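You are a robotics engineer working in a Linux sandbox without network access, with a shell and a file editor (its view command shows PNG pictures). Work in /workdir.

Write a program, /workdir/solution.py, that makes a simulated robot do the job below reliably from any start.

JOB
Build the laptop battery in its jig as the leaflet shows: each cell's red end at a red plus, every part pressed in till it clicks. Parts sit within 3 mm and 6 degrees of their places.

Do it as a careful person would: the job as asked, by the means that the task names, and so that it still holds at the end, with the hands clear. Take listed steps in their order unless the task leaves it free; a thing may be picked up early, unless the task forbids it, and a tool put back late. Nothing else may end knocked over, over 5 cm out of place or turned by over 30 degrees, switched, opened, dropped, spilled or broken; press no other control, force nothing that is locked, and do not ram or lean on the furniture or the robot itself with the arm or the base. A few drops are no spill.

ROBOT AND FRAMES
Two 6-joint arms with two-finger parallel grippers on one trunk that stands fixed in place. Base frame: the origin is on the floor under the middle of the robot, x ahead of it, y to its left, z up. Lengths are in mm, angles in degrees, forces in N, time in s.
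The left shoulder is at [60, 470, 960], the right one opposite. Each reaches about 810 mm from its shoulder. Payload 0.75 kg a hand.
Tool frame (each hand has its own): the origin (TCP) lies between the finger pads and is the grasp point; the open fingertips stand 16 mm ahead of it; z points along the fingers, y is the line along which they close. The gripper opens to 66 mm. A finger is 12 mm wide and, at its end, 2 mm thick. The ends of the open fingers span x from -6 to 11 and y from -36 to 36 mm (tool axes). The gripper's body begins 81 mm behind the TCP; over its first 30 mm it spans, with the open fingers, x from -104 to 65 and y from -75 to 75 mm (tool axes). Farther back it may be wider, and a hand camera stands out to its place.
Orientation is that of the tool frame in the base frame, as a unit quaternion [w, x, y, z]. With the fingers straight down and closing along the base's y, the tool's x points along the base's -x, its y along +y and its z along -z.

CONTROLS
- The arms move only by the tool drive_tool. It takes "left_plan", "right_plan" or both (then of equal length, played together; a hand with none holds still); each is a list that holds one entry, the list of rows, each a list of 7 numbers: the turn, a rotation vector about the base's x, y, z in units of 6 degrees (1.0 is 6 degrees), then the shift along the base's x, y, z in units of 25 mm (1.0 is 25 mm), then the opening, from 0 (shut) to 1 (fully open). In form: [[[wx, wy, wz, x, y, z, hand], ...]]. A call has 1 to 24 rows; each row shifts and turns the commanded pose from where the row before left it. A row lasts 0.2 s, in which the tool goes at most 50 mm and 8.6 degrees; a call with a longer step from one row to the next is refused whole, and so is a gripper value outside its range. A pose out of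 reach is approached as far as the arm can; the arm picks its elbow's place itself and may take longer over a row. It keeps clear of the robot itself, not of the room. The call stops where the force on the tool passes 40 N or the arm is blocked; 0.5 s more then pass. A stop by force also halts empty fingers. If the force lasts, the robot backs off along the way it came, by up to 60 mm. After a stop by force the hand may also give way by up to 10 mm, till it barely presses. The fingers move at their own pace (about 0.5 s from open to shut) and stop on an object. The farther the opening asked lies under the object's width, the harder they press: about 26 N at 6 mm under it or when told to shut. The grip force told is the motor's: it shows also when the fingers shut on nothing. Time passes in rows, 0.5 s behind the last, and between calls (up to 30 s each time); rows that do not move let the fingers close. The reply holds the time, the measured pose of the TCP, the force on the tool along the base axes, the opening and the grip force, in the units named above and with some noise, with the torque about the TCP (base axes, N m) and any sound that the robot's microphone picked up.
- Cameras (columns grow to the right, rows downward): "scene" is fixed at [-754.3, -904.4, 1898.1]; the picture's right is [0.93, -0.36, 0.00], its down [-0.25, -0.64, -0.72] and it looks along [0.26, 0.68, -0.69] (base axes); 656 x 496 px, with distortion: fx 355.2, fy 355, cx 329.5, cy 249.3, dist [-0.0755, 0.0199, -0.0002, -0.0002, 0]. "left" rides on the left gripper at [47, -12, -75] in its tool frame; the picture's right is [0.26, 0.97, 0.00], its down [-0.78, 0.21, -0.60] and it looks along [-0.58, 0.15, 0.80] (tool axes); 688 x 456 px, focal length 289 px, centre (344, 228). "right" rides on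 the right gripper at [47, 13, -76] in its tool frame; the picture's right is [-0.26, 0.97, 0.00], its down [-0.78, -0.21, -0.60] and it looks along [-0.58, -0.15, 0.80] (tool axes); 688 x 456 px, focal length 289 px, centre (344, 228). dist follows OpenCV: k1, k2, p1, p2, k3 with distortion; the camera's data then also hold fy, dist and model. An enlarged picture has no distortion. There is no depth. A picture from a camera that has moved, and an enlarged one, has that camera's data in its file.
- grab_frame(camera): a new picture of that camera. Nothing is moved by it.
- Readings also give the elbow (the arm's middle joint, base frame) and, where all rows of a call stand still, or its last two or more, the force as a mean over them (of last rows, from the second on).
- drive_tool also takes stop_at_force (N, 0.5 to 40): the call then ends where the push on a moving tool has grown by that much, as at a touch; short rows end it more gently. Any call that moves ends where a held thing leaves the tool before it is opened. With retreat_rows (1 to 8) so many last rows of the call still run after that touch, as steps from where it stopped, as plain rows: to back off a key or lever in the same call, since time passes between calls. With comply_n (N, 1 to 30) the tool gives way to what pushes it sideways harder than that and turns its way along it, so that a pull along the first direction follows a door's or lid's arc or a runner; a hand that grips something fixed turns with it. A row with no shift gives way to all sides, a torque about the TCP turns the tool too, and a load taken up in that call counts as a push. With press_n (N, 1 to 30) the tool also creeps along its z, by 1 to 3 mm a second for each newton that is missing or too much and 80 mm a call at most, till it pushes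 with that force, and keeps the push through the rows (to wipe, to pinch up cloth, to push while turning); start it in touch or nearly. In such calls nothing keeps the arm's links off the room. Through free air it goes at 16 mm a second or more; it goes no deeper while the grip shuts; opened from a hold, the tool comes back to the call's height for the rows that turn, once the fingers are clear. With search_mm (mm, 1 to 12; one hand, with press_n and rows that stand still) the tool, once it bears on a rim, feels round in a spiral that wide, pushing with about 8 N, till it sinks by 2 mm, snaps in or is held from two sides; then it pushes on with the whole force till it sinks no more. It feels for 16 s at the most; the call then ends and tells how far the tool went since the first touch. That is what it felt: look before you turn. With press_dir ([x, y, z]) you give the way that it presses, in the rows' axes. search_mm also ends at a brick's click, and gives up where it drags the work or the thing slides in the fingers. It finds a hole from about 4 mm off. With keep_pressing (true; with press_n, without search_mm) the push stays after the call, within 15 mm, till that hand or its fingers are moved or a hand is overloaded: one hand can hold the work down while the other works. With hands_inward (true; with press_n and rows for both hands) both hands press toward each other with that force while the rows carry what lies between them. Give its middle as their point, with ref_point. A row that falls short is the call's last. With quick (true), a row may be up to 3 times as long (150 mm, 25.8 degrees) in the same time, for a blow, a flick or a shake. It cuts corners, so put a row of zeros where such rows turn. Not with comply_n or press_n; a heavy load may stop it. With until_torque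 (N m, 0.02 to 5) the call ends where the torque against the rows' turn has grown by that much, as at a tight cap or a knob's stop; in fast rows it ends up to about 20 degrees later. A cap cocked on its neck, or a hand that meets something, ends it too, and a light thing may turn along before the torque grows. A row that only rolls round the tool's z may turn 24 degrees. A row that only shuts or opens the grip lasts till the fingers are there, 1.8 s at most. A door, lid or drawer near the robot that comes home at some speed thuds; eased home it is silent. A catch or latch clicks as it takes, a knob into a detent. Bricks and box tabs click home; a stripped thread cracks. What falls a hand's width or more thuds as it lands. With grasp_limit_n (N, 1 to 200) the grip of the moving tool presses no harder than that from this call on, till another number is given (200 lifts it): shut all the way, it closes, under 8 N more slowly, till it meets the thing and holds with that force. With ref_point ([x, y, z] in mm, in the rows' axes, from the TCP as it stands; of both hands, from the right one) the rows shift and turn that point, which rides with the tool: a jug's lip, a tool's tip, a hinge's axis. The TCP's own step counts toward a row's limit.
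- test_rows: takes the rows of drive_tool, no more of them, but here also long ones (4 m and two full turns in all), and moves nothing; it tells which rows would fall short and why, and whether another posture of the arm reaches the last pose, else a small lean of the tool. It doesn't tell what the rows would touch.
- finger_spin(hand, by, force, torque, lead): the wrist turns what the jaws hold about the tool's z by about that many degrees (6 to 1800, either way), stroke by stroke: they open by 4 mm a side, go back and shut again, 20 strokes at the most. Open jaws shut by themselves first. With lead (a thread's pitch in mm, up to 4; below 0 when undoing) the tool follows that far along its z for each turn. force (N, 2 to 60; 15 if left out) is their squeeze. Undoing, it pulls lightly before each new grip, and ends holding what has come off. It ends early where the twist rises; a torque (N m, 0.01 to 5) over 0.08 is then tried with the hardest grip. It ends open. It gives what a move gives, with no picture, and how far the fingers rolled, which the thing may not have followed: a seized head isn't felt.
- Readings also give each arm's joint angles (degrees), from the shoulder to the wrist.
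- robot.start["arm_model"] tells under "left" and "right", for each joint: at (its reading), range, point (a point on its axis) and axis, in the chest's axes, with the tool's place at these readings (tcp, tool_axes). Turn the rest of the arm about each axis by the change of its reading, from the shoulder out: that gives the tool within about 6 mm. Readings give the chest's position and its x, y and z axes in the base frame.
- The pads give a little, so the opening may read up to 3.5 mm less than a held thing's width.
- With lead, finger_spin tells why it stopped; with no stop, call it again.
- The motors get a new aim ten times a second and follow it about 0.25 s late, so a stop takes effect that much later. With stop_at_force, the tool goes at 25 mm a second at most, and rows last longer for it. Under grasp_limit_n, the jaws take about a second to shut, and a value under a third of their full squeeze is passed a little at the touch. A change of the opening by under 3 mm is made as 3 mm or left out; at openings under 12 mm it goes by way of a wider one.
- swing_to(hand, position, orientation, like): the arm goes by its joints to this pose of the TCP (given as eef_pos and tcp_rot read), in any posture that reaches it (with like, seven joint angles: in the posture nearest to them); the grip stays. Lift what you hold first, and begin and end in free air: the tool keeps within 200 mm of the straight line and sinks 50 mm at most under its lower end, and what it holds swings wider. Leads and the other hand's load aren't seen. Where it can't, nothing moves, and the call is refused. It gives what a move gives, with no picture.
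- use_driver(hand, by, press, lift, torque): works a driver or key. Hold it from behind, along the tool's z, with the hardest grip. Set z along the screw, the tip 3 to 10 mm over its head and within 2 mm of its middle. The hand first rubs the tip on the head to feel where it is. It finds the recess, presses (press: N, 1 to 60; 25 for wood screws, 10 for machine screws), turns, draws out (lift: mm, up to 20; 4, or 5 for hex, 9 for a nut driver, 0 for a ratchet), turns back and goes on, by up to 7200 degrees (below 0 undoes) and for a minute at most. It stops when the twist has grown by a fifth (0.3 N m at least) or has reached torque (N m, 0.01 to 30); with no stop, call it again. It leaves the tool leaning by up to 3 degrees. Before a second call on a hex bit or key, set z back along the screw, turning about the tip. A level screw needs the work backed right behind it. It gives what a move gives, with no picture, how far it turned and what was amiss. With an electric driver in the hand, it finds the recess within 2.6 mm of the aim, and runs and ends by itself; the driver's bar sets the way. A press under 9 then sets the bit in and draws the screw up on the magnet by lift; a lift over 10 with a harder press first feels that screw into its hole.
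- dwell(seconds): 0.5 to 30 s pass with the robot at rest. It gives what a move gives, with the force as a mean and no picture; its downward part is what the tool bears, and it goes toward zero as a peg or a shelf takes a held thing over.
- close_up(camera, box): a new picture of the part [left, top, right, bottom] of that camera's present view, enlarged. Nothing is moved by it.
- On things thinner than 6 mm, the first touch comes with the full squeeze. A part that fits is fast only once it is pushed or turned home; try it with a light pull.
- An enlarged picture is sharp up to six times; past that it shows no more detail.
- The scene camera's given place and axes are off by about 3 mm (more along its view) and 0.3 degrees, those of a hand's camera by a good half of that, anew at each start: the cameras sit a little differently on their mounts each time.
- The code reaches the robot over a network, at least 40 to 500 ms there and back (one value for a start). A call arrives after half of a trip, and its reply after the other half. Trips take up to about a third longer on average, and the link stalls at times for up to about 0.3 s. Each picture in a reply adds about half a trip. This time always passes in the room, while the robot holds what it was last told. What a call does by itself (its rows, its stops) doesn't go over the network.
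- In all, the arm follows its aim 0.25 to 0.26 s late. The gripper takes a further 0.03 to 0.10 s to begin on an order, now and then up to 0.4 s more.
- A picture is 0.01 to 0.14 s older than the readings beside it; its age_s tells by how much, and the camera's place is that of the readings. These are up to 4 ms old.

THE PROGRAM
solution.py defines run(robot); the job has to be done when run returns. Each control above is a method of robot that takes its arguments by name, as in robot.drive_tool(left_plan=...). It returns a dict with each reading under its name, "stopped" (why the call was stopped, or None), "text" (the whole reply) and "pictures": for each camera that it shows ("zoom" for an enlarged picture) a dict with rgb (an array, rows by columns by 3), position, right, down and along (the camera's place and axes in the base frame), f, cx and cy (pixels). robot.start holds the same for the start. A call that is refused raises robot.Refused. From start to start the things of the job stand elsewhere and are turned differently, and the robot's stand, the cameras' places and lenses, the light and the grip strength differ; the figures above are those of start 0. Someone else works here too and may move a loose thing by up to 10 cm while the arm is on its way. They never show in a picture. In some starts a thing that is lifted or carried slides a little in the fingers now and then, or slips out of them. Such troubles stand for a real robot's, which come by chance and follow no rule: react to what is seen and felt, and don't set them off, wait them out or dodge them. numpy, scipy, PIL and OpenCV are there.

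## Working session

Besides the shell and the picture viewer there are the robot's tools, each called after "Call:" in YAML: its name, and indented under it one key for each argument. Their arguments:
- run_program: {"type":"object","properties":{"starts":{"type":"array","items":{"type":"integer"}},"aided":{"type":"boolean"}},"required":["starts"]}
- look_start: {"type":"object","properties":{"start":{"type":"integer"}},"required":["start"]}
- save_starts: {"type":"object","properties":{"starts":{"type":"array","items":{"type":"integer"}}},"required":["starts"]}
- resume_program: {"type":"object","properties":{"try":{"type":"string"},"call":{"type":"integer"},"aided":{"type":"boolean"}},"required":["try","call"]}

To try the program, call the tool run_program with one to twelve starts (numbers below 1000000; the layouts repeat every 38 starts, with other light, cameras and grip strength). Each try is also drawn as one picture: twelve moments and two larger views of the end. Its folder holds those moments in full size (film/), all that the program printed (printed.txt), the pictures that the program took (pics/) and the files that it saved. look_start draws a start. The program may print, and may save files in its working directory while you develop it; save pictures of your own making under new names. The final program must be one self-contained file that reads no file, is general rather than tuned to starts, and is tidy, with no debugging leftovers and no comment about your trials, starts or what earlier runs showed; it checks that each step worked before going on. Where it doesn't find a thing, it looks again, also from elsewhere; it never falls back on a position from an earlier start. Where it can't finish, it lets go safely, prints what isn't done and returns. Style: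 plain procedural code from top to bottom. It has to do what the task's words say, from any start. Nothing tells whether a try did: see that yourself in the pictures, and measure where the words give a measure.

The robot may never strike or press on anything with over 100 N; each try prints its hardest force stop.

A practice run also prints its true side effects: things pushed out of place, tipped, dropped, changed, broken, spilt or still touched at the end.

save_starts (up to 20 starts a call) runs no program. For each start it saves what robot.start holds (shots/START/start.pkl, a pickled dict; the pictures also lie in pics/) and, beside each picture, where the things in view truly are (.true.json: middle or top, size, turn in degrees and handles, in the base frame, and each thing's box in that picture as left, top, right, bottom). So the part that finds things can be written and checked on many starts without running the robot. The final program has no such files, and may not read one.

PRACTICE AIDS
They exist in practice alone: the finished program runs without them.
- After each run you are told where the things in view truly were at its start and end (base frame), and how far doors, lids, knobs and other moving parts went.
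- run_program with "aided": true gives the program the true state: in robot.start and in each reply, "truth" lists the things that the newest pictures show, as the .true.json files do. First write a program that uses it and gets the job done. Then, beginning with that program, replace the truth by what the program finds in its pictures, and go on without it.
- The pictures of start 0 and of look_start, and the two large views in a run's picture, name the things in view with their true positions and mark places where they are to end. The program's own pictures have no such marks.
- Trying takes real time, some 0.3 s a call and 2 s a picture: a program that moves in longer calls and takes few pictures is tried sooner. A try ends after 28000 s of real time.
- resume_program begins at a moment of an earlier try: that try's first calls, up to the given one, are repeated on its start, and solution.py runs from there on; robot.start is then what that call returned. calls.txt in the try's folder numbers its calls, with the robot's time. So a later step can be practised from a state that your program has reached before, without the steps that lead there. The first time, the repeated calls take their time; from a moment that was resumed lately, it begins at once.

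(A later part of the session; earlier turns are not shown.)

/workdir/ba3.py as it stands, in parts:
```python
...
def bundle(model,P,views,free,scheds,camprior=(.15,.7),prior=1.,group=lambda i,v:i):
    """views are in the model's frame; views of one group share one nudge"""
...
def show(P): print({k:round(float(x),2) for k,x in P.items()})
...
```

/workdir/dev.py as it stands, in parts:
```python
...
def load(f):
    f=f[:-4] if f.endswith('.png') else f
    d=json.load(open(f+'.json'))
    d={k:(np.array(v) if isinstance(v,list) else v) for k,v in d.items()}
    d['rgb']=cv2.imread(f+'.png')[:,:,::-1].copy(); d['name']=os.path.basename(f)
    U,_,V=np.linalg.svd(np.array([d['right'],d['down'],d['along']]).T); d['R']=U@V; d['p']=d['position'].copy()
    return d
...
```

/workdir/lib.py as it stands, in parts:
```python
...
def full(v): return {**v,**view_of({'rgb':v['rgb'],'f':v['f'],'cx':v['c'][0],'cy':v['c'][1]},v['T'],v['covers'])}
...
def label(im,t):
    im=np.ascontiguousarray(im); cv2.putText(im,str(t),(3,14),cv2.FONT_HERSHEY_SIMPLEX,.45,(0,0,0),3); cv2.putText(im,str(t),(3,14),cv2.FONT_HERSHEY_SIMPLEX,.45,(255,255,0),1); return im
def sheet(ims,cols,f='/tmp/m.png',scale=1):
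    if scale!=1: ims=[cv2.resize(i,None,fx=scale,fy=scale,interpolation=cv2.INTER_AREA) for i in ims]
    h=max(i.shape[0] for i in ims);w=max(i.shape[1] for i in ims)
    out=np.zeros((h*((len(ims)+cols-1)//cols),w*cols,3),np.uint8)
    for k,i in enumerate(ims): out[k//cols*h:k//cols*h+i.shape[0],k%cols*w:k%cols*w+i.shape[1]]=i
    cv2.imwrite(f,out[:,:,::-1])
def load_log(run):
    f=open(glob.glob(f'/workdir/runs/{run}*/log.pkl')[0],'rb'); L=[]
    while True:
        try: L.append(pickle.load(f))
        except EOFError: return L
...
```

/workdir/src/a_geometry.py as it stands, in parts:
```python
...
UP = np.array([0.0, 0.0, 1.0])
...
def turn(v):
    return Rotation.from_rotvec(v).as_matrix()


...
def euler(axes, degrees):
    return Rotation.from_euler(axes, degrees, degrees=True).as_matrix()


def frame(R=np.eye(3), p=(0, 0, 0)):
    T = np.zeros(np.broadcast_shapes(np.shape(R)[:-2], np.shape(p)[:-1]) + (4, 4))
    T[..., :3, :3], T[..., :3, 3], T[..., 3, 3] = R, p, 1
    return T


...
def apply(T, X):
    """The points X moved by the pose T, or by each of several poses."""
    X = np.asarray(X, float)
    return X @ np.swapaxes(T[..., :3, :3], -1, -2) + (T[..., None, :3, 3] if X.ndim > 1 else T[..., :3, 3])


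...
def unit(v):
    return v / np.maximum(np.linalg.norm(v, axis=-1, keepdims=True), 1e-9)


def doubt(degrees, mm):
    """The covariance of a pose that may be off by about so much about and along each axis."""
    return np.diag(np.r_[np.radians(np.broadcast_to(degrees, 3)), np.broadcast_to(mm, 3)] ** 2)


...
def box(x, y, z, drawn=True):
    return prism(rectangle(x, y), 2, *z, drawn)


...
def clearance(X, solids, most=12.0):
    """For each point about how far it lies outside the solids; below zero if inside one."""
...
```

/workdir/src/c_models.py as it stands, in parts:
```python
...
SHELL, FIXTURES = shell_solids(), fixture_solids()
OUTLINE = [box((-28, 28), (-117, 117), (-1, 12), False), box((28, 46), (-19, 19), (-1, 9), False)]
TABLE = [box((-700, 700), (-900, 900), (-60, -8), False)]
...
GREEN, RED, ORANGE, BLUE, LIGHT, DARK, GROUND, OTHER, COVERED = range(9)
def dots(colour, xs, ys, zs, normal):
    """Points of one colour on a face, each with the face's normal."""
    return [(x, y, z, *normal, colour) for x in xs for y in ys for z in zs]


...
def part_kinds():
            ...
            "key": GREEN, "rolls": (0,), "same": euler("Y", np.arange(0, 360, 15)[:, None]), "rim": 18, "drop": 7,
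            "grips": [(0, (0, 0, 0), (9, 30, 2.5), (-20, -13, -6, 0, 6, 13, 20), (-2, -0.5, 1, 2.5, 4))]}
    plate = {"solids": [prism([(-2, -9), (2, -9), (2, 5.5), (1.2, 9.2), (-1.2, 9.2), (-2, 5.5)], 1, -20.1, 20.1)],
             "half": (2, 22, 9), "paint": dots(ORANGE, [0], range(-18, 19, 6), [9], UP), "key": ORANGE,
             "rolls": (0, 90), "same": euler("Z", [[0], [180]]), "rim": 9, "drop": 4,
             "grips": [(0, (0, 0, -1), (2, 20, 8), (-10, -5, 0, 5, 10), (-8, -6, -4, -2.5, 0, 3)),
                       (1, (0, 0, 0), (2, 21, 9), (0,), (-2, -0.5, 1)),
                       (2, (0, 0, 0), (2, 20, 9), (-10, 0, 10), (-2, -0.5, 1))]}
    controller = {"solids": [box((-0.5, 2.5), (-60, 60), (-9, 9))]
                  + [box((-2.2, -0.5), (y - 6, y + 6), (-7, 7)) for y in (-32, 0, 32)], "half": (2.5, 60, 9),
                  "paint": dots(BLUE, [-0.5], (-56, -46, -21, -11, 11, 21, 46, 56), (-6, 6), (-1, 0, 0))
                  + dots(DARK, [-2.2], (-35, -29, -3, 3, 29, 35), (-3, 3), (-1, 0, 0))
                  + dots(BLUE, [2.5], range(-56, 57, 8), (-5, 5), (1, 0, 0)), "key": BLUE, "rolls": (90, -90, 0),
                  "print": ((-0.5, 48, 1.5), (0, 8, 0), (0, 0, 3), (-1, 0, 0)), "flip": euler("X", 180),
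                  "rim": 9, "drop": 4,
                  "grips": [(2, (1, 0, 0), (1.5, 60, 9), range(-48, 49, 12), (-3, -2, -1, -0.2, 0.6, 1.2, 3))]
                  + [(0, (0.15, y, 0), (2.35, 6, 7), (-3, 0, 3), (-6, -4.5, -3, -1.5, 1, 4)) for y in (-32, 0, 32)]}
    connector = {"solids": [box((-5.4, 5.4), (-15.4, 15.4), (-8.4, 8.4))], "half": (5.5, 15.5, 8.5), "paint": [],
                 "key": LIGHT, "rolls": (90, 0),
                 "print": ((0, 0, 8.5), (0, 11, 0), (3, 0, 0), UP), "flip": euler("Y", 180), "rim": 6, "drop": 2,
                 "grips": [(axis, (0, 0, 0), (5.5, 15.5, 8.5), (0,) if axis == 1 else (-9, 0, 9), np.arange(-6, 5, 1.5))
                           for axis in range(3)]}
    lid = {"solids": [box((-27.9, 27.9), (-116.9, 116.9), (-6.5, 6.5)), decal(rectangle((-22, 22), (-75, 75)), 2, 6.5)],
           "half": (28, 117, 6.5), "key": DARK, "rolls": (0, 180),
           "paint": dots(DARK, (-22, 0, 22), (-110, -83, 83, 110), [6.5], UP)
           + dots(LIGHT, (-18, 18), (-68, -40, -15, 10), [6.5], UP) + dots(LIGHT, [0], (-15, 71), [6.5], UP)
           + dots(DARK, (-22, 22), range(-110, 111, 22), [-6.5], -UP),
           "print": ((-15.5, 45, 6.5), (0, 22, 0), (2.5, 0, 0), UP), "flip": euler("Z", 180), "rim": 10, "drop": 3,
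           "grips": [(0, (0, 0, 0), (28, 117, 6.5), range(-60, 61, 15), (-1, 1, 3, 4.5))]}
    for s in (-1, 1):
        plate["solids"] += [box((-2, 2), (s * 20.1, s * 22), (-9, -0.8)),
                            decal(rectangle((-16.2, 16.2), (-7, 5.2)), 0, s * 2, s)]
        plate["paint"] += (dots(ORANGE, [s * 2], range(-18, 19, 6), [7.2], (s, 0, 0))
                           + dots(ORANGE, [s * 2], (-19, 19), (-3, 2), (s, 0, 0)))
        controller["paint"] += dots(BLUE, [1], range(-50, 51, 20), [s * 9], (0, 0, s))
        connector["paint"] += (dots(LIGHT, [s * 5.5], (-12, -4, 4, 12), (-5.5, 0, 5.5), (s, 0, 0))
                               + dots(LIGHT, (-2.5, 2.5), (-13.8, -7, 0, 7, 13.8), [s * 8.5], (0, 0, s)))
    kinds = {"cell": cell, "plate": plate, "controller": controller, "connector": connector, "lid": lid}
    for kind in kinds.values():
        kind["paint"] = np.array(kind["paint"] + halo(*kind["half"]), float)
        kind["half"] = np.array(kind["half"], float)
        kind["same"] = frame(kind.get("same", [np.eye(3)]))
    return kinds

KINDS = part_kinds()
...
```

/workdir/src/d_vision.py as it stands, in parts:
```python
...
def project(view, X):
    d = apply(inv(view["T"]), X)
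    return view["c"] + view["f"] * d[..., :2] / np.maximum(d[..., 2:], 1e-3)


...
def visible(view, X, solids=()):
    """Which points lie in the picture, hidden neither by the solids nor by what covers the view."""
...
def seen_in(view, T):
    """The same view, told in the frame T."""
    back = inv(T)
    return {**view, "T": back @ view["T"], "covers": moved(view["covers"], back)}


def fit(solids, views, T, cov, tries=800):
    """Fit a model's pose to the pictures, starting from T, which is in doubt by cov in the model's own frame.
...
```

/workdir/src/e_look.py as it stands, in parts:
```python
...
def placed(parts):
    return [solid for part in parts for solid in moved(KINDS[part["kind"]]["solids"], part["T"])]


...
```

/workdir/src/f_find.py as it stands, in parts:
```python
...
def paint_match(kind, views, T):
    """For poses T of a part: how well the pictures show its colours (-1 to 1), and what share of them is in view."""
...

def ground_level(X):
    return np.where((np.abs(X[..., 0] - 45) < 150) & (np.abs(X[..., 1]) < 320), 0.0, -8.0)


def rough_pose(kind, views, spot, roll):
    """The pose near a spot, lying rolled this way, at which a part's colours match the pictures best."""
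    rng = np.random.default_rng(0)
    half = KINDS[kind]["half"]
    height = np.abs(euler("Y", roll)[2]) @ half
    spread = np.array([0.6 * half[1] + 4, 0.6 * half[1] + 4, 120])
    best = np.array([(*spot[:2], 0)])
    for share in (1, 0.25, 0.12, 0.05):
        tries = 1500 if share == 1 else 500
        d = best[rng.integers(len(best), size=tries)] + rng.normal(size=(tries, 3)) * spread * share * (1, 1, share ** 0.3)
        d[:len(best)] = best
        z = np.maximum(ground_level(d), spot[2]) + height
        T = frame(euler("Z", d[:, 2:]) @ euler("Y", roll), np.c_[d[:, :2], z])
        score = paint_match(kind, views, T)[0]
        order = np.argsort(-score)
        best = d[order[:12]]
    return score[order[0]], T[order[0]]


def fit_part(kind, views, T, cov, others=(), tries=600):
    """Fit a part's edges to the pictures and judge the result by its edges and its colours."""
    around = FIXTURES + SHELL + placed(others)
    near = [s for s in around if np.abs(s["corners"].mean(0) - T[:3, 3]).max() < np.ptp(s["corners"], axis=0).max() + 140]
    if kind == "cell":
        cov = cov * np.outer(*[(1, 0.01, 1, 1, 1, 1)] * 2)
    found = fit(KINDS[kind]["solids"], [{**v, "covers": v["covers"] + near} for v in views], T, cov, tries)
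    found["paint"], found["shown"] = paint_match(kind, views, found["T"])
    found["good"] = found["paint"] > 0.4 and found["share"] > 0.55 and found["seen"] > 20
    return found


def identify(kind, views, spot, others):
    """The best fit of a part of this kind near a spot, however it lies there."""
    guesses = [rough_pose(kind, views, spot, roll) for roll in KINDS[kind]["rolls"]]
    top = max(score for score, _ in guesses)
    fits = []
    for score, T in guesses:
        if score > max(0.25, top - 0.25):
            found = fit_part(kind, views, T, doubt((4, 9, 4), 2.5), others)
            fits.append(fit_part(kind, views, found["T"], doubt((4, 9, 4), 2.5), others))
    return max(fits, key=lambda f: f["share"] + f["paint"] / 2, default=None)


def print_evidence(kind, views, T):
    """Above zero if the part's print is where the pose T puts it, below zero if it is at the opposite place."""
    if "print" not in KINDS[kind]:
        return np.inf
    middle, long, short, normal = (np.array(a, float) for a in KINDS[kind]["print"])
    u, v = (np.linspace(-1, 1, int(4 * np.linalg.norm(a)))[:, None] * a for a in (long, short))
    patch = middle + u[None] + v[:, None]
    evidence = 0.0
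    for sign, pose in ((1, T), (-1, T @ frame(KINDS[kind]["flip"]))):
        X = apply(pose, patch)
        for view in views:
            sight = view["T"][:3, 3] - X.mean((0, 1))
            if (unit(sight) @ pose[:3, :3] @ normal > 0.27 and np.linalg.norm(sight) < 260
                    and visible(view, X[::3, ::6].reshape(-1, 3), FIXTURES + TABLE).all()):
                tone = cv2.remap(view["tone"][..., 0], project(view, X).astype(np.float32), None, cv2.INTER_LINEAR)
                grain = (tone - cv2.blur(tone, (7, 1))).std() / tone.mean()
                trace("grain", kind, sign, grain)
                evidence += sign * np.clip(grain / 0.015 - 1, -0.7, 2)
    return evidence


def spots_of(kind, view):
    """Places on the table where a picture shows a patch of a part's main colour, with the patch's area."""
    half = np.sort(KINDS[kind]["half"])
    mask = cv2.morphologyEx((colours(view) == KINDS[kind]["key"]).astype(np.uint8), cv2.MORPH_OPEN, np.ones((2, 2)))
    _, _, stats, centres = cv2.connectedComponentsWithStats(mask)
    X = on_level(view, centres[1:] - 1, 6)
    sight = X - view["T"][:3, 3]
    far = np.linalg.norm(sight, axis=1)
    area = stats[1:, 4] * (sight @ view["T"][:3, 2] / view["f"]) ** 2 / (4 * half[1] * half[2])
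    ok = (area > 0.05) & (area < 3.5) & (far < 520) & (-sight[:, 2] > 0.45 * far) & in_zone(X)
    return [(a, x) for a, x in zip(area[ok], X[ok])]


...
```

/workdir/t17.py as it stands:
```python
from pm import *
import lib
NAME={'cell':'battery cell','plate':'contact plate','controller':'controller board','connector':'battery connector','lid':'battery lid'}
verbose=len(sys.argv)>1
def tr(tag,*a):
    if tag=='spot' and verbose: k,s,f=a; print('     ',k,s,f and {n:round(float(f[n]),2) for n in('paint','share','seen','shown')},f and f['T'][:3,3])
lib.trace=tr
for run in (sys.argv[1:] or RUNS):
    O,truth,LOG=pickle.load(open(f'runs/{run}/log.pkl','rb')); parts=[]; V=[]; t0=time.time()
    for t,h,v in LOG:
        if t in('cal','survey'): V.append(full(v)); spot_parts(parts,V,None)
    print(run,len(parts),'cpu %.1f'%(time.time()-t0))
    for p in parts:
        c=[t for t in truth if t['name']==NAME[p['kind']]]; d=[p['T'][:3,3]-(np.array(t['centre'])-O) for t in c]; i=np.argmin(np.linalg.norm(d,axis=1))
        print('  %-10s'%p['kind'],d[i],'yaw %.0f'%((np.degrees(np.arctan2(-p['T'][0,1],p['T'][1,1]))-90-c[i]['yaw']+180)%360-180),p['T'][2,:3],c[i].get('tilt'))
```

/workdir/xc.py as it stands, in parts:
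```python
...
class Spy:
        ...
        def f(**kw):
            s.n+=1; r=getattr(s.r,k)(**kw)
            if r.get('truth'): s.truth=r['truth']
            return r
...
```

View /tmp/m.png

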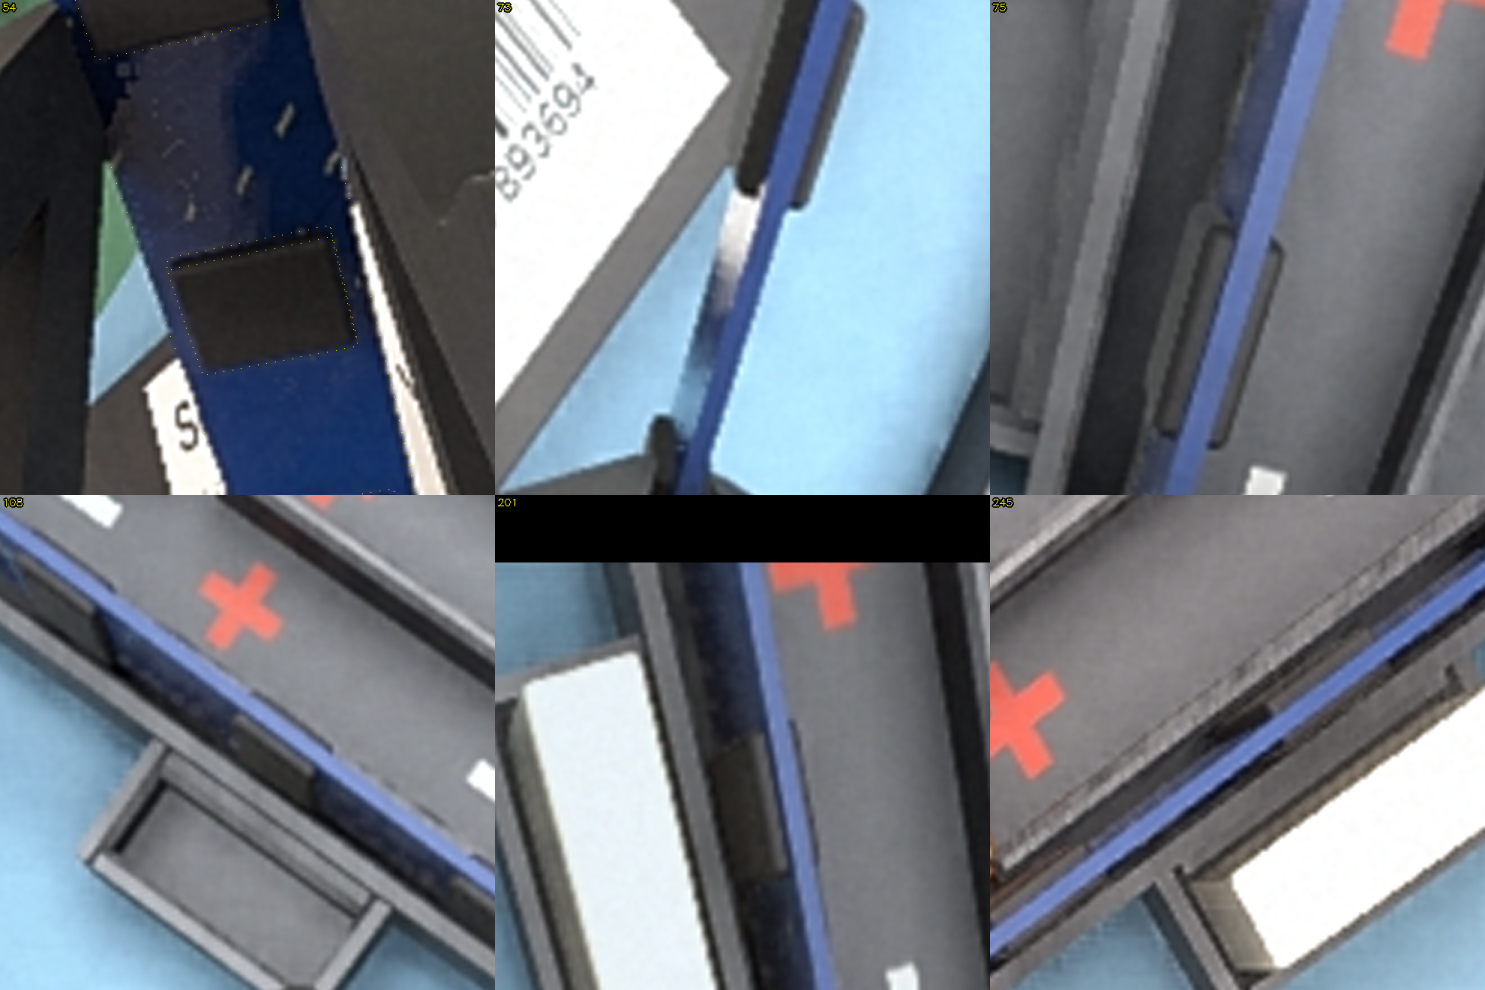

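```bash
cd /workdir && sed -n 1,60p ba3.py | cut -c1-200 && cat pm2.py | cut -c1-220 && python - <<'E'
from lib import *
def rect(v,T,x,sx):
    y,z=np.meshgrid(np.arange(62,-62,-1/6)*sx,np.arange(11,-11,-1/6))
    X=apply(T,np.stack([np.full_like(y,x),y,z],-1))
    return cv2.remap(v['rgb'],project(v,X).astype(np.float32),None,cv2.INTER_CUBIC)
ims=[]
G=load_log('020')
T=frame(euler('X',-4),(22,-2,16))
for tag,n,h,v in G:
    if n in(40,): ims.append(label(rect(v,v['P'],-1,1),'front %d'%n))
    if 100<n<600:
        e=v['T'][:3,3]-T[:3,3]
        if e[0]/np.linalg.norm(e)>.25 and np.linalg.norm(e)<260 and visible(v,apply(T,[(2,50,6),(2,-50,6)])).any(): ims.append(label((rect(v,T,1,-1)*1.6).clip(0,255).astype(np.uint8),'back %d'%n))
for name,T,V in pickle.load(open('inst.pkl','rb')):
    if name=='controller board': ims.append(label(rect(V[0],T,-.5,1),'inst'))
sheet(ims[:14],2)
E
```

```text
from lib import *
def edge_pts(solids,view,step):
    e=np.vstack([s['edges'] for s in solids]); X,al=edge_points(solids,view,step)
    if not len(X): return X,al,None,None
    sp=e[:,1]-e[:,0]; L2=(sp**2).sum(1)+1e-9
    t=(((X[:,None]-e[:,0])*sp).sum(2)/L2).clip(0,1); d=np.linalg.norm(e[:,0]+t[...,None]*sp-X[:,None],axis=2)
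    wh=d.argmin(1); return X,al,wh,t[np.arange(len(X)),wh]
def bundle(model,P,views,free,scheds,camprior=(.15,.7),prior=1.,group=lambda i,v:i):
    """views are in the model's frame; views of one group share one nudge"""
    G_=[group(i,v) for i,v in enumerate(views)]; gs=sorted(set(G_)); D={g:np.zeros(6) for g in gs}; T0=[v['T'].copy() for v in views]
    for reach,sig in scheds:
        S=model(P); E=np.vstack([s['edges'] for s in S]); dE=[]
        for k in free:
            Q=dict(P);Q[k]+=.01; dE.append((np.vstack([s['edges'] for s in model(Q)])-E)[:,:2]/.01)
        dE=np.array(dE).reshape(len(free),len(E),2,3); n=len(free)+6*len(gs); A=np.zeros((n,n)); b=np.zeros(n); tot=[]
        for g,v in zip(G_,views):
            X,al,wh,pa=edge_pts(S,v,4)
            if not len(X): continue
            uv,nr=edge_normals(v,X,al); off,st=edge_candidates(v,uv,nr,reach,6)
            w=st*np.exp(-off**2/2/sig**2); w=w/(w.sum(1,keepdims=True)+.1); r=(w*off).sum(1); w=w.sum(1); tot.append(w.mean())
            G=np.stack([((project(v,X+.01*e)-uv)*nr).sum(1)/.01 for e in np.eye(3)],1)
            J=np.c_[((dE[:,wh,0]*(1-pa)[:,None]+dE[:,wh,1]*pa[:,None])*G).sum(2).T,np.cross(X,G),G]
            ix=np.r_[:len(free),len(free)+6*gs.index(g)+np.arange(6)]
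            A[np.ix_(ix,ix)]+=.2*(J.T*w)@J; b[ix]+=.2*J.T@r
        pr=np.r_[np.radians([camprior[0]]*3),[camprior[1]]*3]**-2
        A+=np.diag(np.r_[[prior]*len(free),np.tile(pr,len(gs))]); b[len(free):]-=np.concatenate([pr*D[g] for g in gs])
        d=np.linalg.solve(A,b)
        for k,x in zip(free,d): P[k]+=x
        for g,x in zip(gs,d[len(free):].reshape(-1,6)): D[g]=D[g]+x
        for g,v,T in zip(G_,views,T0): v['T']=inv(pose_of(D[g]))@T
    return P,np.round(tot,2)
def show(P): print({k:round(float(x),2) for k,x in P.items()})
Q0=dict(c0=5.9,c1=11.3,d0=20,d1=28,ch=3,X1=0,Y0=180,Y1=270,px0=-55,px1=-25,py0=-175,py1=-225,pg=2.5,pw=8.5,ph=8,hx=45,hy0=-262,hy1=-190,hg=3,hw=10,hh=6,bx0=-105,bx1=195,by=320,
  j0=10,j1=37,j2=118.5,j3=127,j4=29.6,j5=95,j6=117.5,jh=8,
  W=28,L=117,H=12,zf=3,Yi=104.8,xa=-15.5,xb=6.5,pp=71,yp=22,ym=22,a=5.9,b=1.6,ma=5.9,mb=1.6,x1=-25,x2=-6,x3=-3,x4=16,x5=19,x6=25,c=1,cz=1,g=2.4,gy=35.5,ys=60.4,ys1=64,zs=11,Xp=46,Xq=42.8,Xq0=31,Yq=15.
def model(P):
    p=type('o',(),P)
    S=[box((p.bx0,p.bx1),(-p.by,p.by),(-8,0))]
    for s in (-1,1):
        S+=[box((p.px0,p.px1),(y+s*p.pg,y+s*p.pw),(0,p.ph)) for y in (p.py0,p.py1)]
        S.append(box((p.hx+s*p.hg,p.hx+s*p.hw),(p.hy0,p.hy1),(0,p.hh)))
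        for t in (-1,1):
            S+=[box((t*p.j0,t*p.j1),(s*p.j2,s*p.j3),(0,p.jh)),box((t*p.j4,t*p.j1),(s*p.j5,s*p.j6),(0,p.jh))]
            S+=[box((p.X1+x+s*p.c0,p.X1+x+s*p.c1),(y+t*p.d0,y+t*p.d1),(0,p.ch)) for x in (-50,0,50) for y in (p.Y0,p.Y1)]
    S+=[box((-p.W,p.W),(-p.L,p.L),(-1,p.zf),False),box((p.W,p.Xq0),(-p.Yq,p.Yq),(0,p.zq0)),prism([(p.W,0),(p.x6,0),(p.x6,p.H-p.cz),(p.x6+p.c,p.H),(p.W,p.H)],1,-p.Yi,p.Yi),
        prism([(p.Xp,0),(p.Xq,0),(p.Xq,p.zq-p.cz),(p.Xq+p.c,p.zq),(p.Xp,p.zq)],1,-p.Yq,p.Yq)]
    a,b=p.a,p.b; plus=np.array([(a,b),(b,b),(b,a),(-b,a),(-b,b),(-a,b),(-a,-b),(-b,-b),(-b,-a),(b,-a),(b,-b),(a,-b)])
    for x in(p.xa,p.xb):
        for y in(-p.pp,0,p.pp): S+=[decal(plus+(x,y-p.yp),2,p.zf),decal(rectangle((x-p.mb,x+p.mb),(y+p.ym-p.ma,y+p.ym+p.ma)),2,p.zf)]
    for y in((-p.Yi,-p.gy-p.g),(-p.gy+p.g,p.gy-p.g),(p.gy+p.g,p.Yi)):
        S.append(prism([(-p.W,0),(p.x1,0),(p.x1,p.H-p.cz),(p.x1-p.c,p.H),(-p.W,p.H)],1,*y))
        S+=[prism([(u,p.zf),(w,p.zf),(w,p.zw-p.cz),(w-p.c,p.zw),(u+p.c,p.zw),(u,p.zw-p.cz)],1,*y) for u,w in((p.x2,p.x3),(p.x4,p.x5))]
    for s in(-1,1):
        S+=[box((-p.W,p.W),(s*p.Yi,s*p.L),(0,p.H)),box((p.x5,p.x6),(s*p.ys,s*p.ys1),(p.zf,p.zs)),prism([(s*p.Yp,0),(s*p.Yq,0),(s*p.Yq,p.zq-p.cz),(s*(p.Yq+p.c),p.zq),(s*p.Yp,p.zq)],0,p.W,p.Xp),prism(ci
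    return S
if __name__=='__main__':
    O,truth,LOG=pickle.load(open('runs/016_start8/log.pkl','rb')); V=[full(v) for t,h,v in LOG]; P=dict(Q0); K=list(Q0); i=K.index('W')
    P,t=bundle(model,P,V,K[:i-8],[(9,4)]*5+[(6,2.5)]*3)
    P,t=bundle(model,P,V,[k for k in K if k not in('c','cz')],[(5,2)]*5+[(4,1.2)]*8); show(P); print(t)
    pickle.dump((P,[v['T'] for v in V]),open('ba3.pkl','wb'))
from pm import *
def conn(P):
    p=type('o',(),P)
    return [box((-p.W,p.W),(-p.L,p.L),(-p.H,p.H))]+[decal(rectangle((-5,5),(i*p.sp-p.sl,i*p.sp+p.sl)),2,p.H) for i in np.arange(8)-3.5]
M['battery connector']=(conn,dict(W=5.5,L=15.5,H=8.5,sp=3.4,sl=.6))
I=pickle.load(open('inst.pkl','rb')); ims=[]
def flat(v,T,axis,level,a,b,s=4):
    A,B=np.meshgrid(np.arange(a[0],a[1],np.sign(a[1]-a[0])/s),np.arange(b[0],b[1],np.sign(b[1]-b[0])/s))
    X=np.stack([np.full_like(A,level),A,B],-1) if axis==0 else np.stack([B,A,np.full_like(A,level)],-1)
    return cv2.remap(v['rgb'],project(v,apply(T,X.reshape(-1,3))).reshape(*A.shape,2).astype(np.float32),None,cv2.INTER_CUBIC)
for name,(model,P) in M.items():
    V=[]
    for k,(n,T,vs) in enumerate(I):
        if n!=name: continue
        vs=[full(v) for v in vs]
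        if 'conn' in n: T=max([fit(model(P),vs,T@frame(euler('Y',a)),doubt(3,1)) for a in(0,180)],key=lambda f:f['share'])['T']
        V+=[{**seen_in(v,T),'g':k} for v in vs]
    fixed={'battery cell':['L2'],'contact plate':[],'controller board':['xb'],'battery connector':[],'battery lid':[]}[name]
    P,t=bundle(model,dict(P),V,[k for k in P if k not in fixed],[(7,3)]*6+[(5,2)]*4+[(4,1.2)]*6,camprior=(2,1),group=lambda i,v:v['g']); print(name,t.mean()); show(P)
    if 'contr' in name: ims+=[flat(v,np.eye(4),0,P['xf'],(66,-66),(12,-12),3) for v in V]
    if 'lid' in name: ims2=[flat(v,np.eye(4),2,P['H'],(122,-122),(32,-32),1.6) for v in V]
    if 'plate' in name: ims3=[zoomed(v,[0,0,0],(66,34),3,model(P)) for v in V[:6]]
sheet(ims+ims2,4,'/tmp/a.png'); sheet(ims3,4,'/tmp/b.png')
cv2.imwrite('/tmp/m.png',np.vstack([cv2.imread('/tmp/a.png'),cv2.imread('/tmp/b.png')]))
```

View /tmp/m.png

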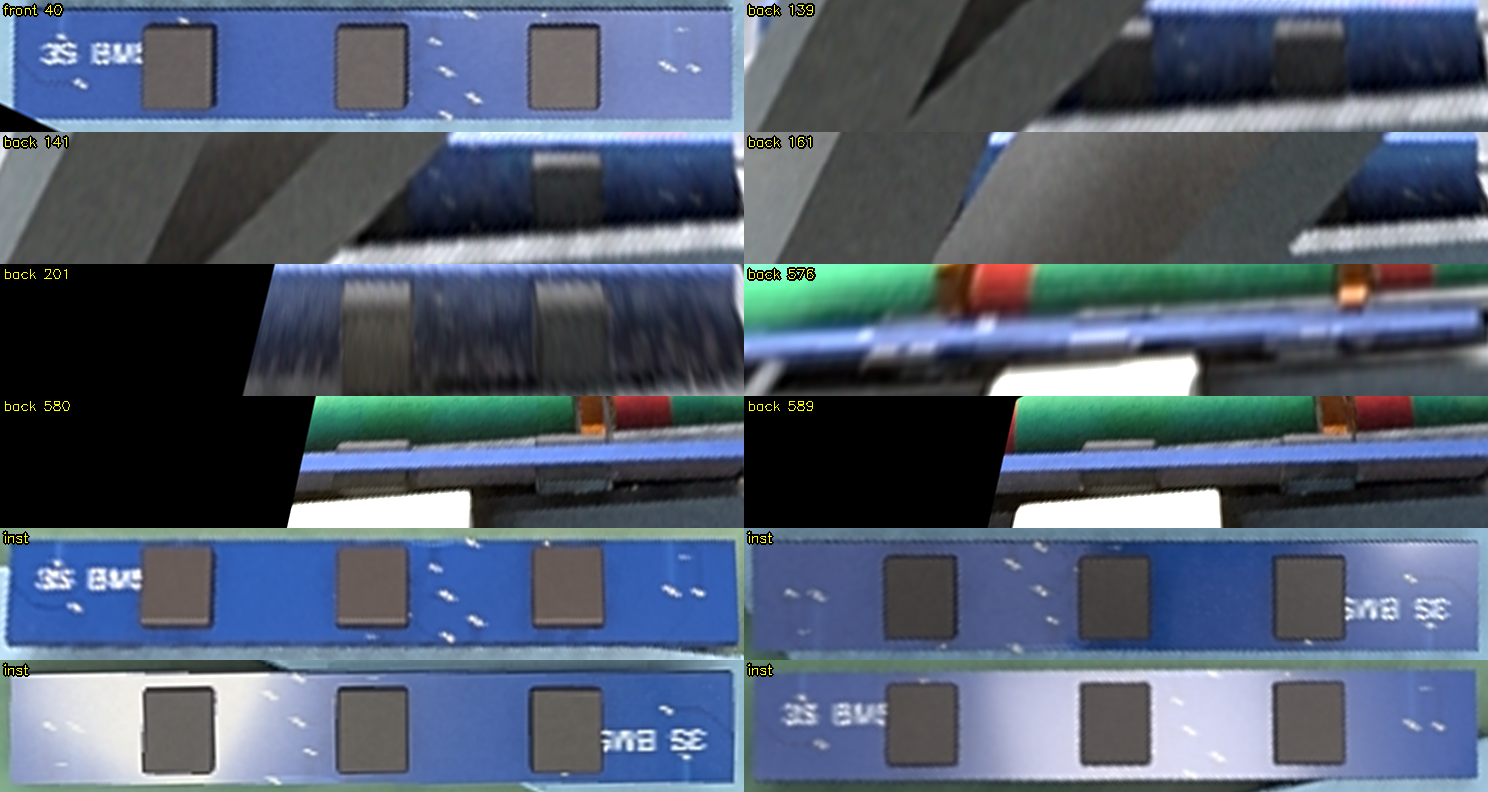

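```bash
cd /workdir && cat > t19.py <<'E'
from pm import *
def ctrl(P):
    p=type('o',(),P)
    return [box((-p.t,p.t),(-p.L,p.L),(-p.H,p.H))]+[box((-p.c,p.c),(y-p.cw,y+p.cw),(-p.z,p.z)) for y in(-p.y,0,p.y)]
P=dict(t=1,L=60,H=9,c=2.5,cw=6,z=7,y=32); V=[]; k=0
for n,T,vs in pickle.load(open('inst.pkl','rb')):
    if n=='controller board':
        vs=[full(v) for v in vs]; T=fit(ctrl(P),vs,T,doubt(2,1))['T']; V+=[{**seen_in(v,T),'g':k} for v in vs]; k+=1
for tag,n,h,v in load_log('020'):
    if v.get('kind')=='controller':
        v=full(v); v['covers']=v['covers']+SHELL; f=fit(ctrl(P),[v],v['P'],doubt(2,1)); print(n,f['share']); V.append({**seen_in(v,f['T']),'g':k}); k+=1
P,t=bundle(ctrl,P,V,list(P),[(5,2)]*5+[(4,1.2)]*6,camprior=(2,1),group=lambda i,v:v['g']); print(t); show(P)
E
python t19.py
```

```text
40 0.9601990049751243
44 0.9885496183206107
51 0.990506329113924
54 0.9777777777777777
59 0.9572649572649573
61 0.8652849740932642
73 0.9024390243902439
75 0.874251497005988
108 0.8571428571428571
[0.88 0.89 0.84 0.89 0.89 0.9  0.9  0.89 0.87 0.89 0.89 0.89 0.91 0.89 0.9  0.9  0.88 0.86 0.83 0.83 0.85]
{'t': 0.82, 'L': 60.09, 'H': 9.0, 'c': 2.17, 'cw': 5.92, 'z': 6.92, 'y': 32.01}
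```

```bash
cd /workdir && python - <<'E'
s=open('src/c_models.py').read()
i=s.index('    controller = {'); j=s.index('    connector = {')
s=s[:i]+'''    controller = {"solids": [box((-0.8, 0.8), (-60, 60), (-9, 9))]
                  + [box((-2.2, 2.2), (y - 6, y + 6), (-7, 7)) for y in (-32, 0, 32)], "half": (2.5, 60, 9),
                  "paint": [], "key": BLUE, "rolls": (90, 0), "same": euler("Z", [[0], [180]]), "rim": 9, "drop": 4,
                  "print": ((-0.8, 48, 1.5), (0, 8, 0), (0, 0, 3), (-1, 0, 0)), "flip": euler("X", 180),
                  "grips": [(2, (0, 0, 0), (1.5, 60, 9), range(-48, 49, 12), (-2.2, -1.2, -0.2, 0.8, 1.6, 2.2, 4))]
                  + [(0, (0, y, 0), (2.5, 6, 7), (-3, 0, 3), (-6, -4.5, -3, -1.5, 1, 4)) for y in (-32, 0, 32)]}
'''+s[j:]
s=s.replace('''        controller["paint"] += dots(BLUE, [1], range(-50, 51, 20), [s * 9], (0, 0, s))
''','''        controller["paint"] += (dots(BLUE, [0], range(-50, 51, 20), [s * 9], (0, 0, s))
                                + dots(BLUE, [s * 0.8], (-56, -46, -21, -11, 11, 21, 46, 56), (-6, 6), (s, 0, 0))
                                + dots(DARK, [s * 2.2], (-35, -29, -3, 3, 29, 35), (-3, 3), (s, 0, 0)))
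''')
open('src/c_models.py','w').write(s)

s=open('src/f_find.py').read()
i=s.index('def ground_level'); j=s.index('def fit_part')
s=s[:i]+'''def ground_level(X):
    return np.where((np.abs(X[..., 0] - 45) < 150) & (np.abs(X[..., 1]) < 320), 0.0, -8.0)


def rest_poses(kind, roll, places, floor=-8.0):
    """Poses of a part that lies rolled this way at places (x, y, heading): flat, or tipped over the board's edge."""
    size = np.abs(euler("Y", roll)) @ KINDS[kind]["half"] * (0.01 if kind == "cell" else 1, 1, 1)
    feet = np.array([(x, y, 0) for x in (-1, 0, 1) for y in np.linspace(-1, 1, 7)]) * size
    steps = np.linspace(-1, 1, 9)
    slopes = np.array([(x, y, 0) for x in steps for y in steps]) * np.minimum(8 / size, 0.6)
    heading = euler("Z", places[:, 2:])
    ground = np.maximum(ground_level(apply(frame(heading, places), feet)), floor)
    heights = (ground[:, None] - slopes @ feet.T).max(2) + 0.2 * np.abs(slopes).sum(1)
    tilt = turn(np.arctan(np.cross(slopes[heights.argmin(1)], UP)))
    return frame(heading @ tilt @ euler("Y", roll), np.c_[places[:, :2], heights.min(1) + size[2]])


def rough_pose(kind, views, spot, roll, floor):
    """The pose near a spot, lying rolled this way, at which a part's colours match the pictures best."""
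    rng = np.random.default_rng(0)
    reach = 0.6 * KINDS[kind]["half"][1] + 4
    best = np.array([(*spot[:2], 0)])
    for share in (1, 0.25, 0.12, 0.05):
        tries = 1500 if share == 1 else 500
        moves = rng.normal(size=(tries, 3)) * share * (reach, reach, 120 * share ** 0.3)
        places = np.vstack([best, best[rng.integers(len(best), size=tries)] + moves])
        T = rest_poses(kind, roll, places, floor)
        score = paint_match(kind, views, T)[0]
        order = np.argsort(-score)
        best = places[order[:12]]
    return score[order[0]], T[order[0]]


'''+s[j:]
i=s.index('def identify'); j=s.index('def spots_of')
s=s[:i]+'''def identify(kind, views, spot, others):
    """The best fit of a part of this kind near a spot, however it lies there, on the table or on something."""
    raised = clearance(np.array([(*spot[:2], 4)]), OUTLINE + placed(others))[0] < 4
    guesses = [rough_pose(kind, views, spot, roll, floor)
               for roll in KINDS[kind]["rolls"] for floor in ((3, 12, 20) if raised else (-8,))]
    guesses.sort(key=lambda guess: -guess[0])
    fits = []
    for score, T in guesses[:3]:
        if score > max(0.25, guesses[0][0] - 0.25):
            found = fit_part(kind, views, T, doubt((4, 9, 4), 2.5), others)
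            fits.append(fit_part(kind, views, found["T"], doubt((4, 9, 4), 2.5), others))
    return max(fits, key=lambda f: f["share"] + f["paint"] / 2, default=None)


def print_grains(kind, views, T, others):
    """How grainy the place of the part's print looks in each view that shows it, if the part lies at T."""
    middle, long, short, normal = (np.array(a, float) for a in KINDS[kind]["print"])
    u, v = (np.linspace(-1, 1, int(4 * np.linalg.norm(a)))[:, None] * a for a in (long, short))
    grains = []
    for pose in T @ KINDS[kind]["same"]:
        X = apply(pose, middle + u[None] + v[:, None])
        for view in views:
            sight = view["T"][:3, 3] - X.mean((0, 1))
            if (unit(sight) @ pose[:3, :3] @ normal > 0.33 and np.linalg.norm(sight) < 300
                    and visible(view, X[::3, ::6].reshape(-1, 3), FIXTURES + TABLE + SHELL + placed(others)).mean() > 0.9):
                tone = cv2.remap(view["tone"][..., 0], project(view, X).astype(np.float32), None, cv2.INTER_LINEAR)
                grains.append((tone - cv2.blur(tone, (9, 1)))[:, 3:-3].std() / tone.mean())
    return grains


'''+s[j:]
open('src/f_find.py','w').write(s)
E
python t17.py 017_start6 2>&1 | cut -c1-170 | tail -50; cat > t20.py <<'E'
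from pm import *
KN={'controller board':'controller','battery connector':'connector','battery lid':'lid'}
for n,T,vs in pickle.load(open('inst.pkl','rb')):
    if n in KN:
        k=KN[n]; vs=[full(v) for v in vs]; f=identify(k,vs,T[:3,3],[]); T=f['T']
        print(k,round(f['share'],2),np.array(print_grains(k,vs,T,[]))*100,np.array(print_grains(k,vs,T@frame(KINDS[k]['flip']),[]))*100)
E
python t20.py
```

```text
      lid [197.48 -40.12   6.  ] {'paint': 0.53, 'share': 0.94, 'seen': 69.0, 'shown': 0.39} [208.22  45.22   2.68]
      cell [ 94.56 171.29   6.  ] {'paint': 0.79, 'share': 0.98, 'seen': 61.0, 'shown': 0.65} [ 90.91 175.58   9.4 ]
      plate [ -41.26 -233.67    6.  ] {'paint': 0.87, 'share': 0.68, 'seen': 44.0, 'shown': 1.0} [ -40.13 -224.82    9.27]
      plate [ -41.79 -181.59    6.  ] {'paint': 0.87, 'share': 0.82, 'seen': 51.0, 'shown': 1.0} [ -40.22 -175.21    8.79]
      controller [ 135.84 -213.89    6.  ] {'paint': 0.35, 'share': 0.68, 'seen': 19.0, 'shown': 0.2} [  79.6  -236.08    2.29]
      connector [211.6  -12.22   6.  ] {'paint': 0.83, 'share': 0.8, 'seen': 25.0, 'shown': 0.92} [212.51 -14.77  -1.21]
      lid [204.21  51.54   6.  ] {'paint': -0.02, 'share': 0.85, 'seen': 97.0, 'shown': 0.88} [194.88  38.42   9.29]
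      cell [  2.37 185.23   6.  ] {'paint': 0.85, 'share': 0.98, 'seen': 81.0, 'shown': 0.86} [ -0.2  180.62   8.84]
      lid [195.89  75.88   6.  ] {'paint': 0.06, 'share': 0.85, 'seen': 383.0, 'shown': 0.58} [206.99  46.21   3.66]
      lid [-172.81   27.44    6.  ] {'paint': 0.11, 'share': 0.44, 'seen': 66.0, 'shown': 0.37} [-185.2    16.95    3.05]
      cell [ 90.61 198.48   6.  ] {'paint': 0.59, 'share': 0.92, 'seen': 78.0, 'shown': 1.0} [ 91.28 176.52   8.25]
      controller [ 100.89 -186.28    6.  ] {'paint': 0.72, 'share': 0.91, 'seen': 102.0, 'shown': 1.0} [ 143.86 -222.93    1.55]
      lid [196.99 -40.3    6.  ] {'paint': 0.3, 'share': 0.79, 'seen': 379.0, 'shown': 0.59} [206.65  45.96   3.76]
      lid [-162.73   44.81    6.  ] {'paint': 0.28, 'share': 0.4, 'seen': 55.0, 'shown': 0.09} [-266.27  -24.95   -1.71]
      lid [303.29  -5.62   6.  ] {'paint': 0.27, 'share': 0.81, 'seen': 376.0, 'shown': 0.5} [207.08  45.9    3.48]
      cell [ -0.07 271.33   6.  ] {'paint': 0.57, 'share': 0.93, 'seen': 43.0, 'shown': 0.58} [ -0.28 266.37  10.77]
      cell [-51.26 286.26   6.  ] {'paint': 0.81, 'share': 0.94, 'seen': 62.0, 'shown': 0.81} [-50.   271.74   9.37]
      lid [200.01  46.84   6.  ] {'paint': 0.42, 'share': 0.87, 'seen': 548.0, 'shown': 0.97} [207.11  45.94   3.59]
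      lid [-160.15    6.76    6.  ] {'paint': 0.42, 'share': 0.8, 'seen': 103.0, 'shown': 0.32} [-185.69  -37.33    2.5 ]
      lid [204.72 -48.07   6.  ] {'paint': 0.66, 'share': 0.9, 'seen': 305.0, 'shown': 0.83} [206.87  46.09   4.04]
      lid [-161.93 -119.69    6.  ] {'paint': 0.59, 'share': 1.0, 'seen': 39.0, 'shown': 0.31} [-185.27 -143.98   -1.62]
      lid [199.38 -38.24   6.  ] {'paint': 0.71, 'share': 0.91, 'seen': 355.0, 'shown': 0.79} [207.06  45.88   3.88]
      lid [194.72  26.35   6.  ] {'paint': 0.73, 'share': 0.92, 'seen': 413.0, 'shown': 0.9} [206.7   45.81   3.96]
      lid [197.5   14.82   6.  ] {'paint': 0.83, 'share': 0.96, 'seen': 474.0, 'shown': 0.86} [207.03  45.85   3.81]
      lid [ 305.18 -217.8     6.  ] {'paint': 0.4, 'share': 0.71, 'seen': 533.0, 'shown': 1.0} [ 305.96 -115.88    4.96]
      cell [-125.9   167.31    6.  ] {'paint': 0.11, 'share': 0.74, 'seen': 19.0, 'shown': 0.11} [-154.14  182.06    2.04]
      cell [  0.75 261.45   6.  ] {'paint': 0.8, 'share': 0.91, 'seen': 78.0, 'shown': 0.53} [ -0.06 269.23   9.42]
      cell [-126.61  184.47    6.  ] {'paint': 0.68, 'share': 1.0, 'seen': 68.0, 'shown': 1.0} [-134.05  188.68    0.11]
      cell [ 83.81 363.2    6.  ] {'paint': 0.39, 'share': 0.95, 'seen': 20.0, 'shown': 0.28} [ 62.97 357.88  -0.13]
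      cell [ 68.8  363.87   6.  ] {'paint': 0.79, 'share': 0.98, 'seen': 82.0, 'shown': 1.0} [ 61.59 362.02   0.06]
      cell [  7.14 263.46   6.  ] {'paint': 0.74, 'share': 0.95, 'seen': 157.0, 'shown': 0.95} [  0.04 269.56   7.95]
017_start6 11 cpu 10.0
  plate      [-0.13  0.18  0.27] yaw -90 [ 0.01 -0.    1.  ] 0
  plate      [-0.22 -0.21 -0.21] yaw 89 [0.03 0.01 1.  ] 0
  connector  [335.51   4.23  -1.21] yaw 8 [-1.   -0.01  0.03] 180
  cell       [-0.2   0.62 -0.16] yaw -0 [-0.   -0.02  1.  ] 0
  cell       [ 0.28  1.52 -0.75] yaw -1 [ 0.   -0.01  1.  ] 0
  controller [-0.14  0.07 -0.45] yaw 0 [-1.   -0.01  0.07] 90
  cell       [0.   1.74 0.37] yaw -0 [-0.    0.03  1.  ] 0
  lid        [  98.96 -161.88   -0.04] yaw 1 [ 0.19 -0.03  0.98] 10
  cell       [-1.05 -0.32 -0.89] yaw 0 [-0. -0.  1.] 77
  cell       [ 0.59  0.02 -0.94] yaw 1 [-0.   -0.02  1.  ] 0
  cell       [ 0.04 -0.44 -1.05] yaw 0 [ 0.   -0.02  1.  ] 0
controller 0.91 [8.66 0.1  5.59] [9.05 8.62 8.41]
lid 0.59 [0.03 0.03 0.09] [3.93 4.21 4.5 ]
connector 0.28 [1.84 1.54] []
controller 0.99 [4.92 3.59 5.73] [3.14 1.46 2.42]
connector 0.9 [0.05 0.05 0.1 ] []
lid 0.97 [2.74 4.39 3.77] [0.24 0.07 0.1 ]
controller 0.97 [ 0.56 10.    4.84] [9.73 0.83 5.2 ]
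connector 0.97 [] [17.74]
lid 1.0 [5.93 4.13 5.66] [0.11 0.13 0.1 ]
controller 0.66 [2.1  0.55 0.22] []
connector 0.08 [] []
lid 0.22 [1.52] [2.64]
```

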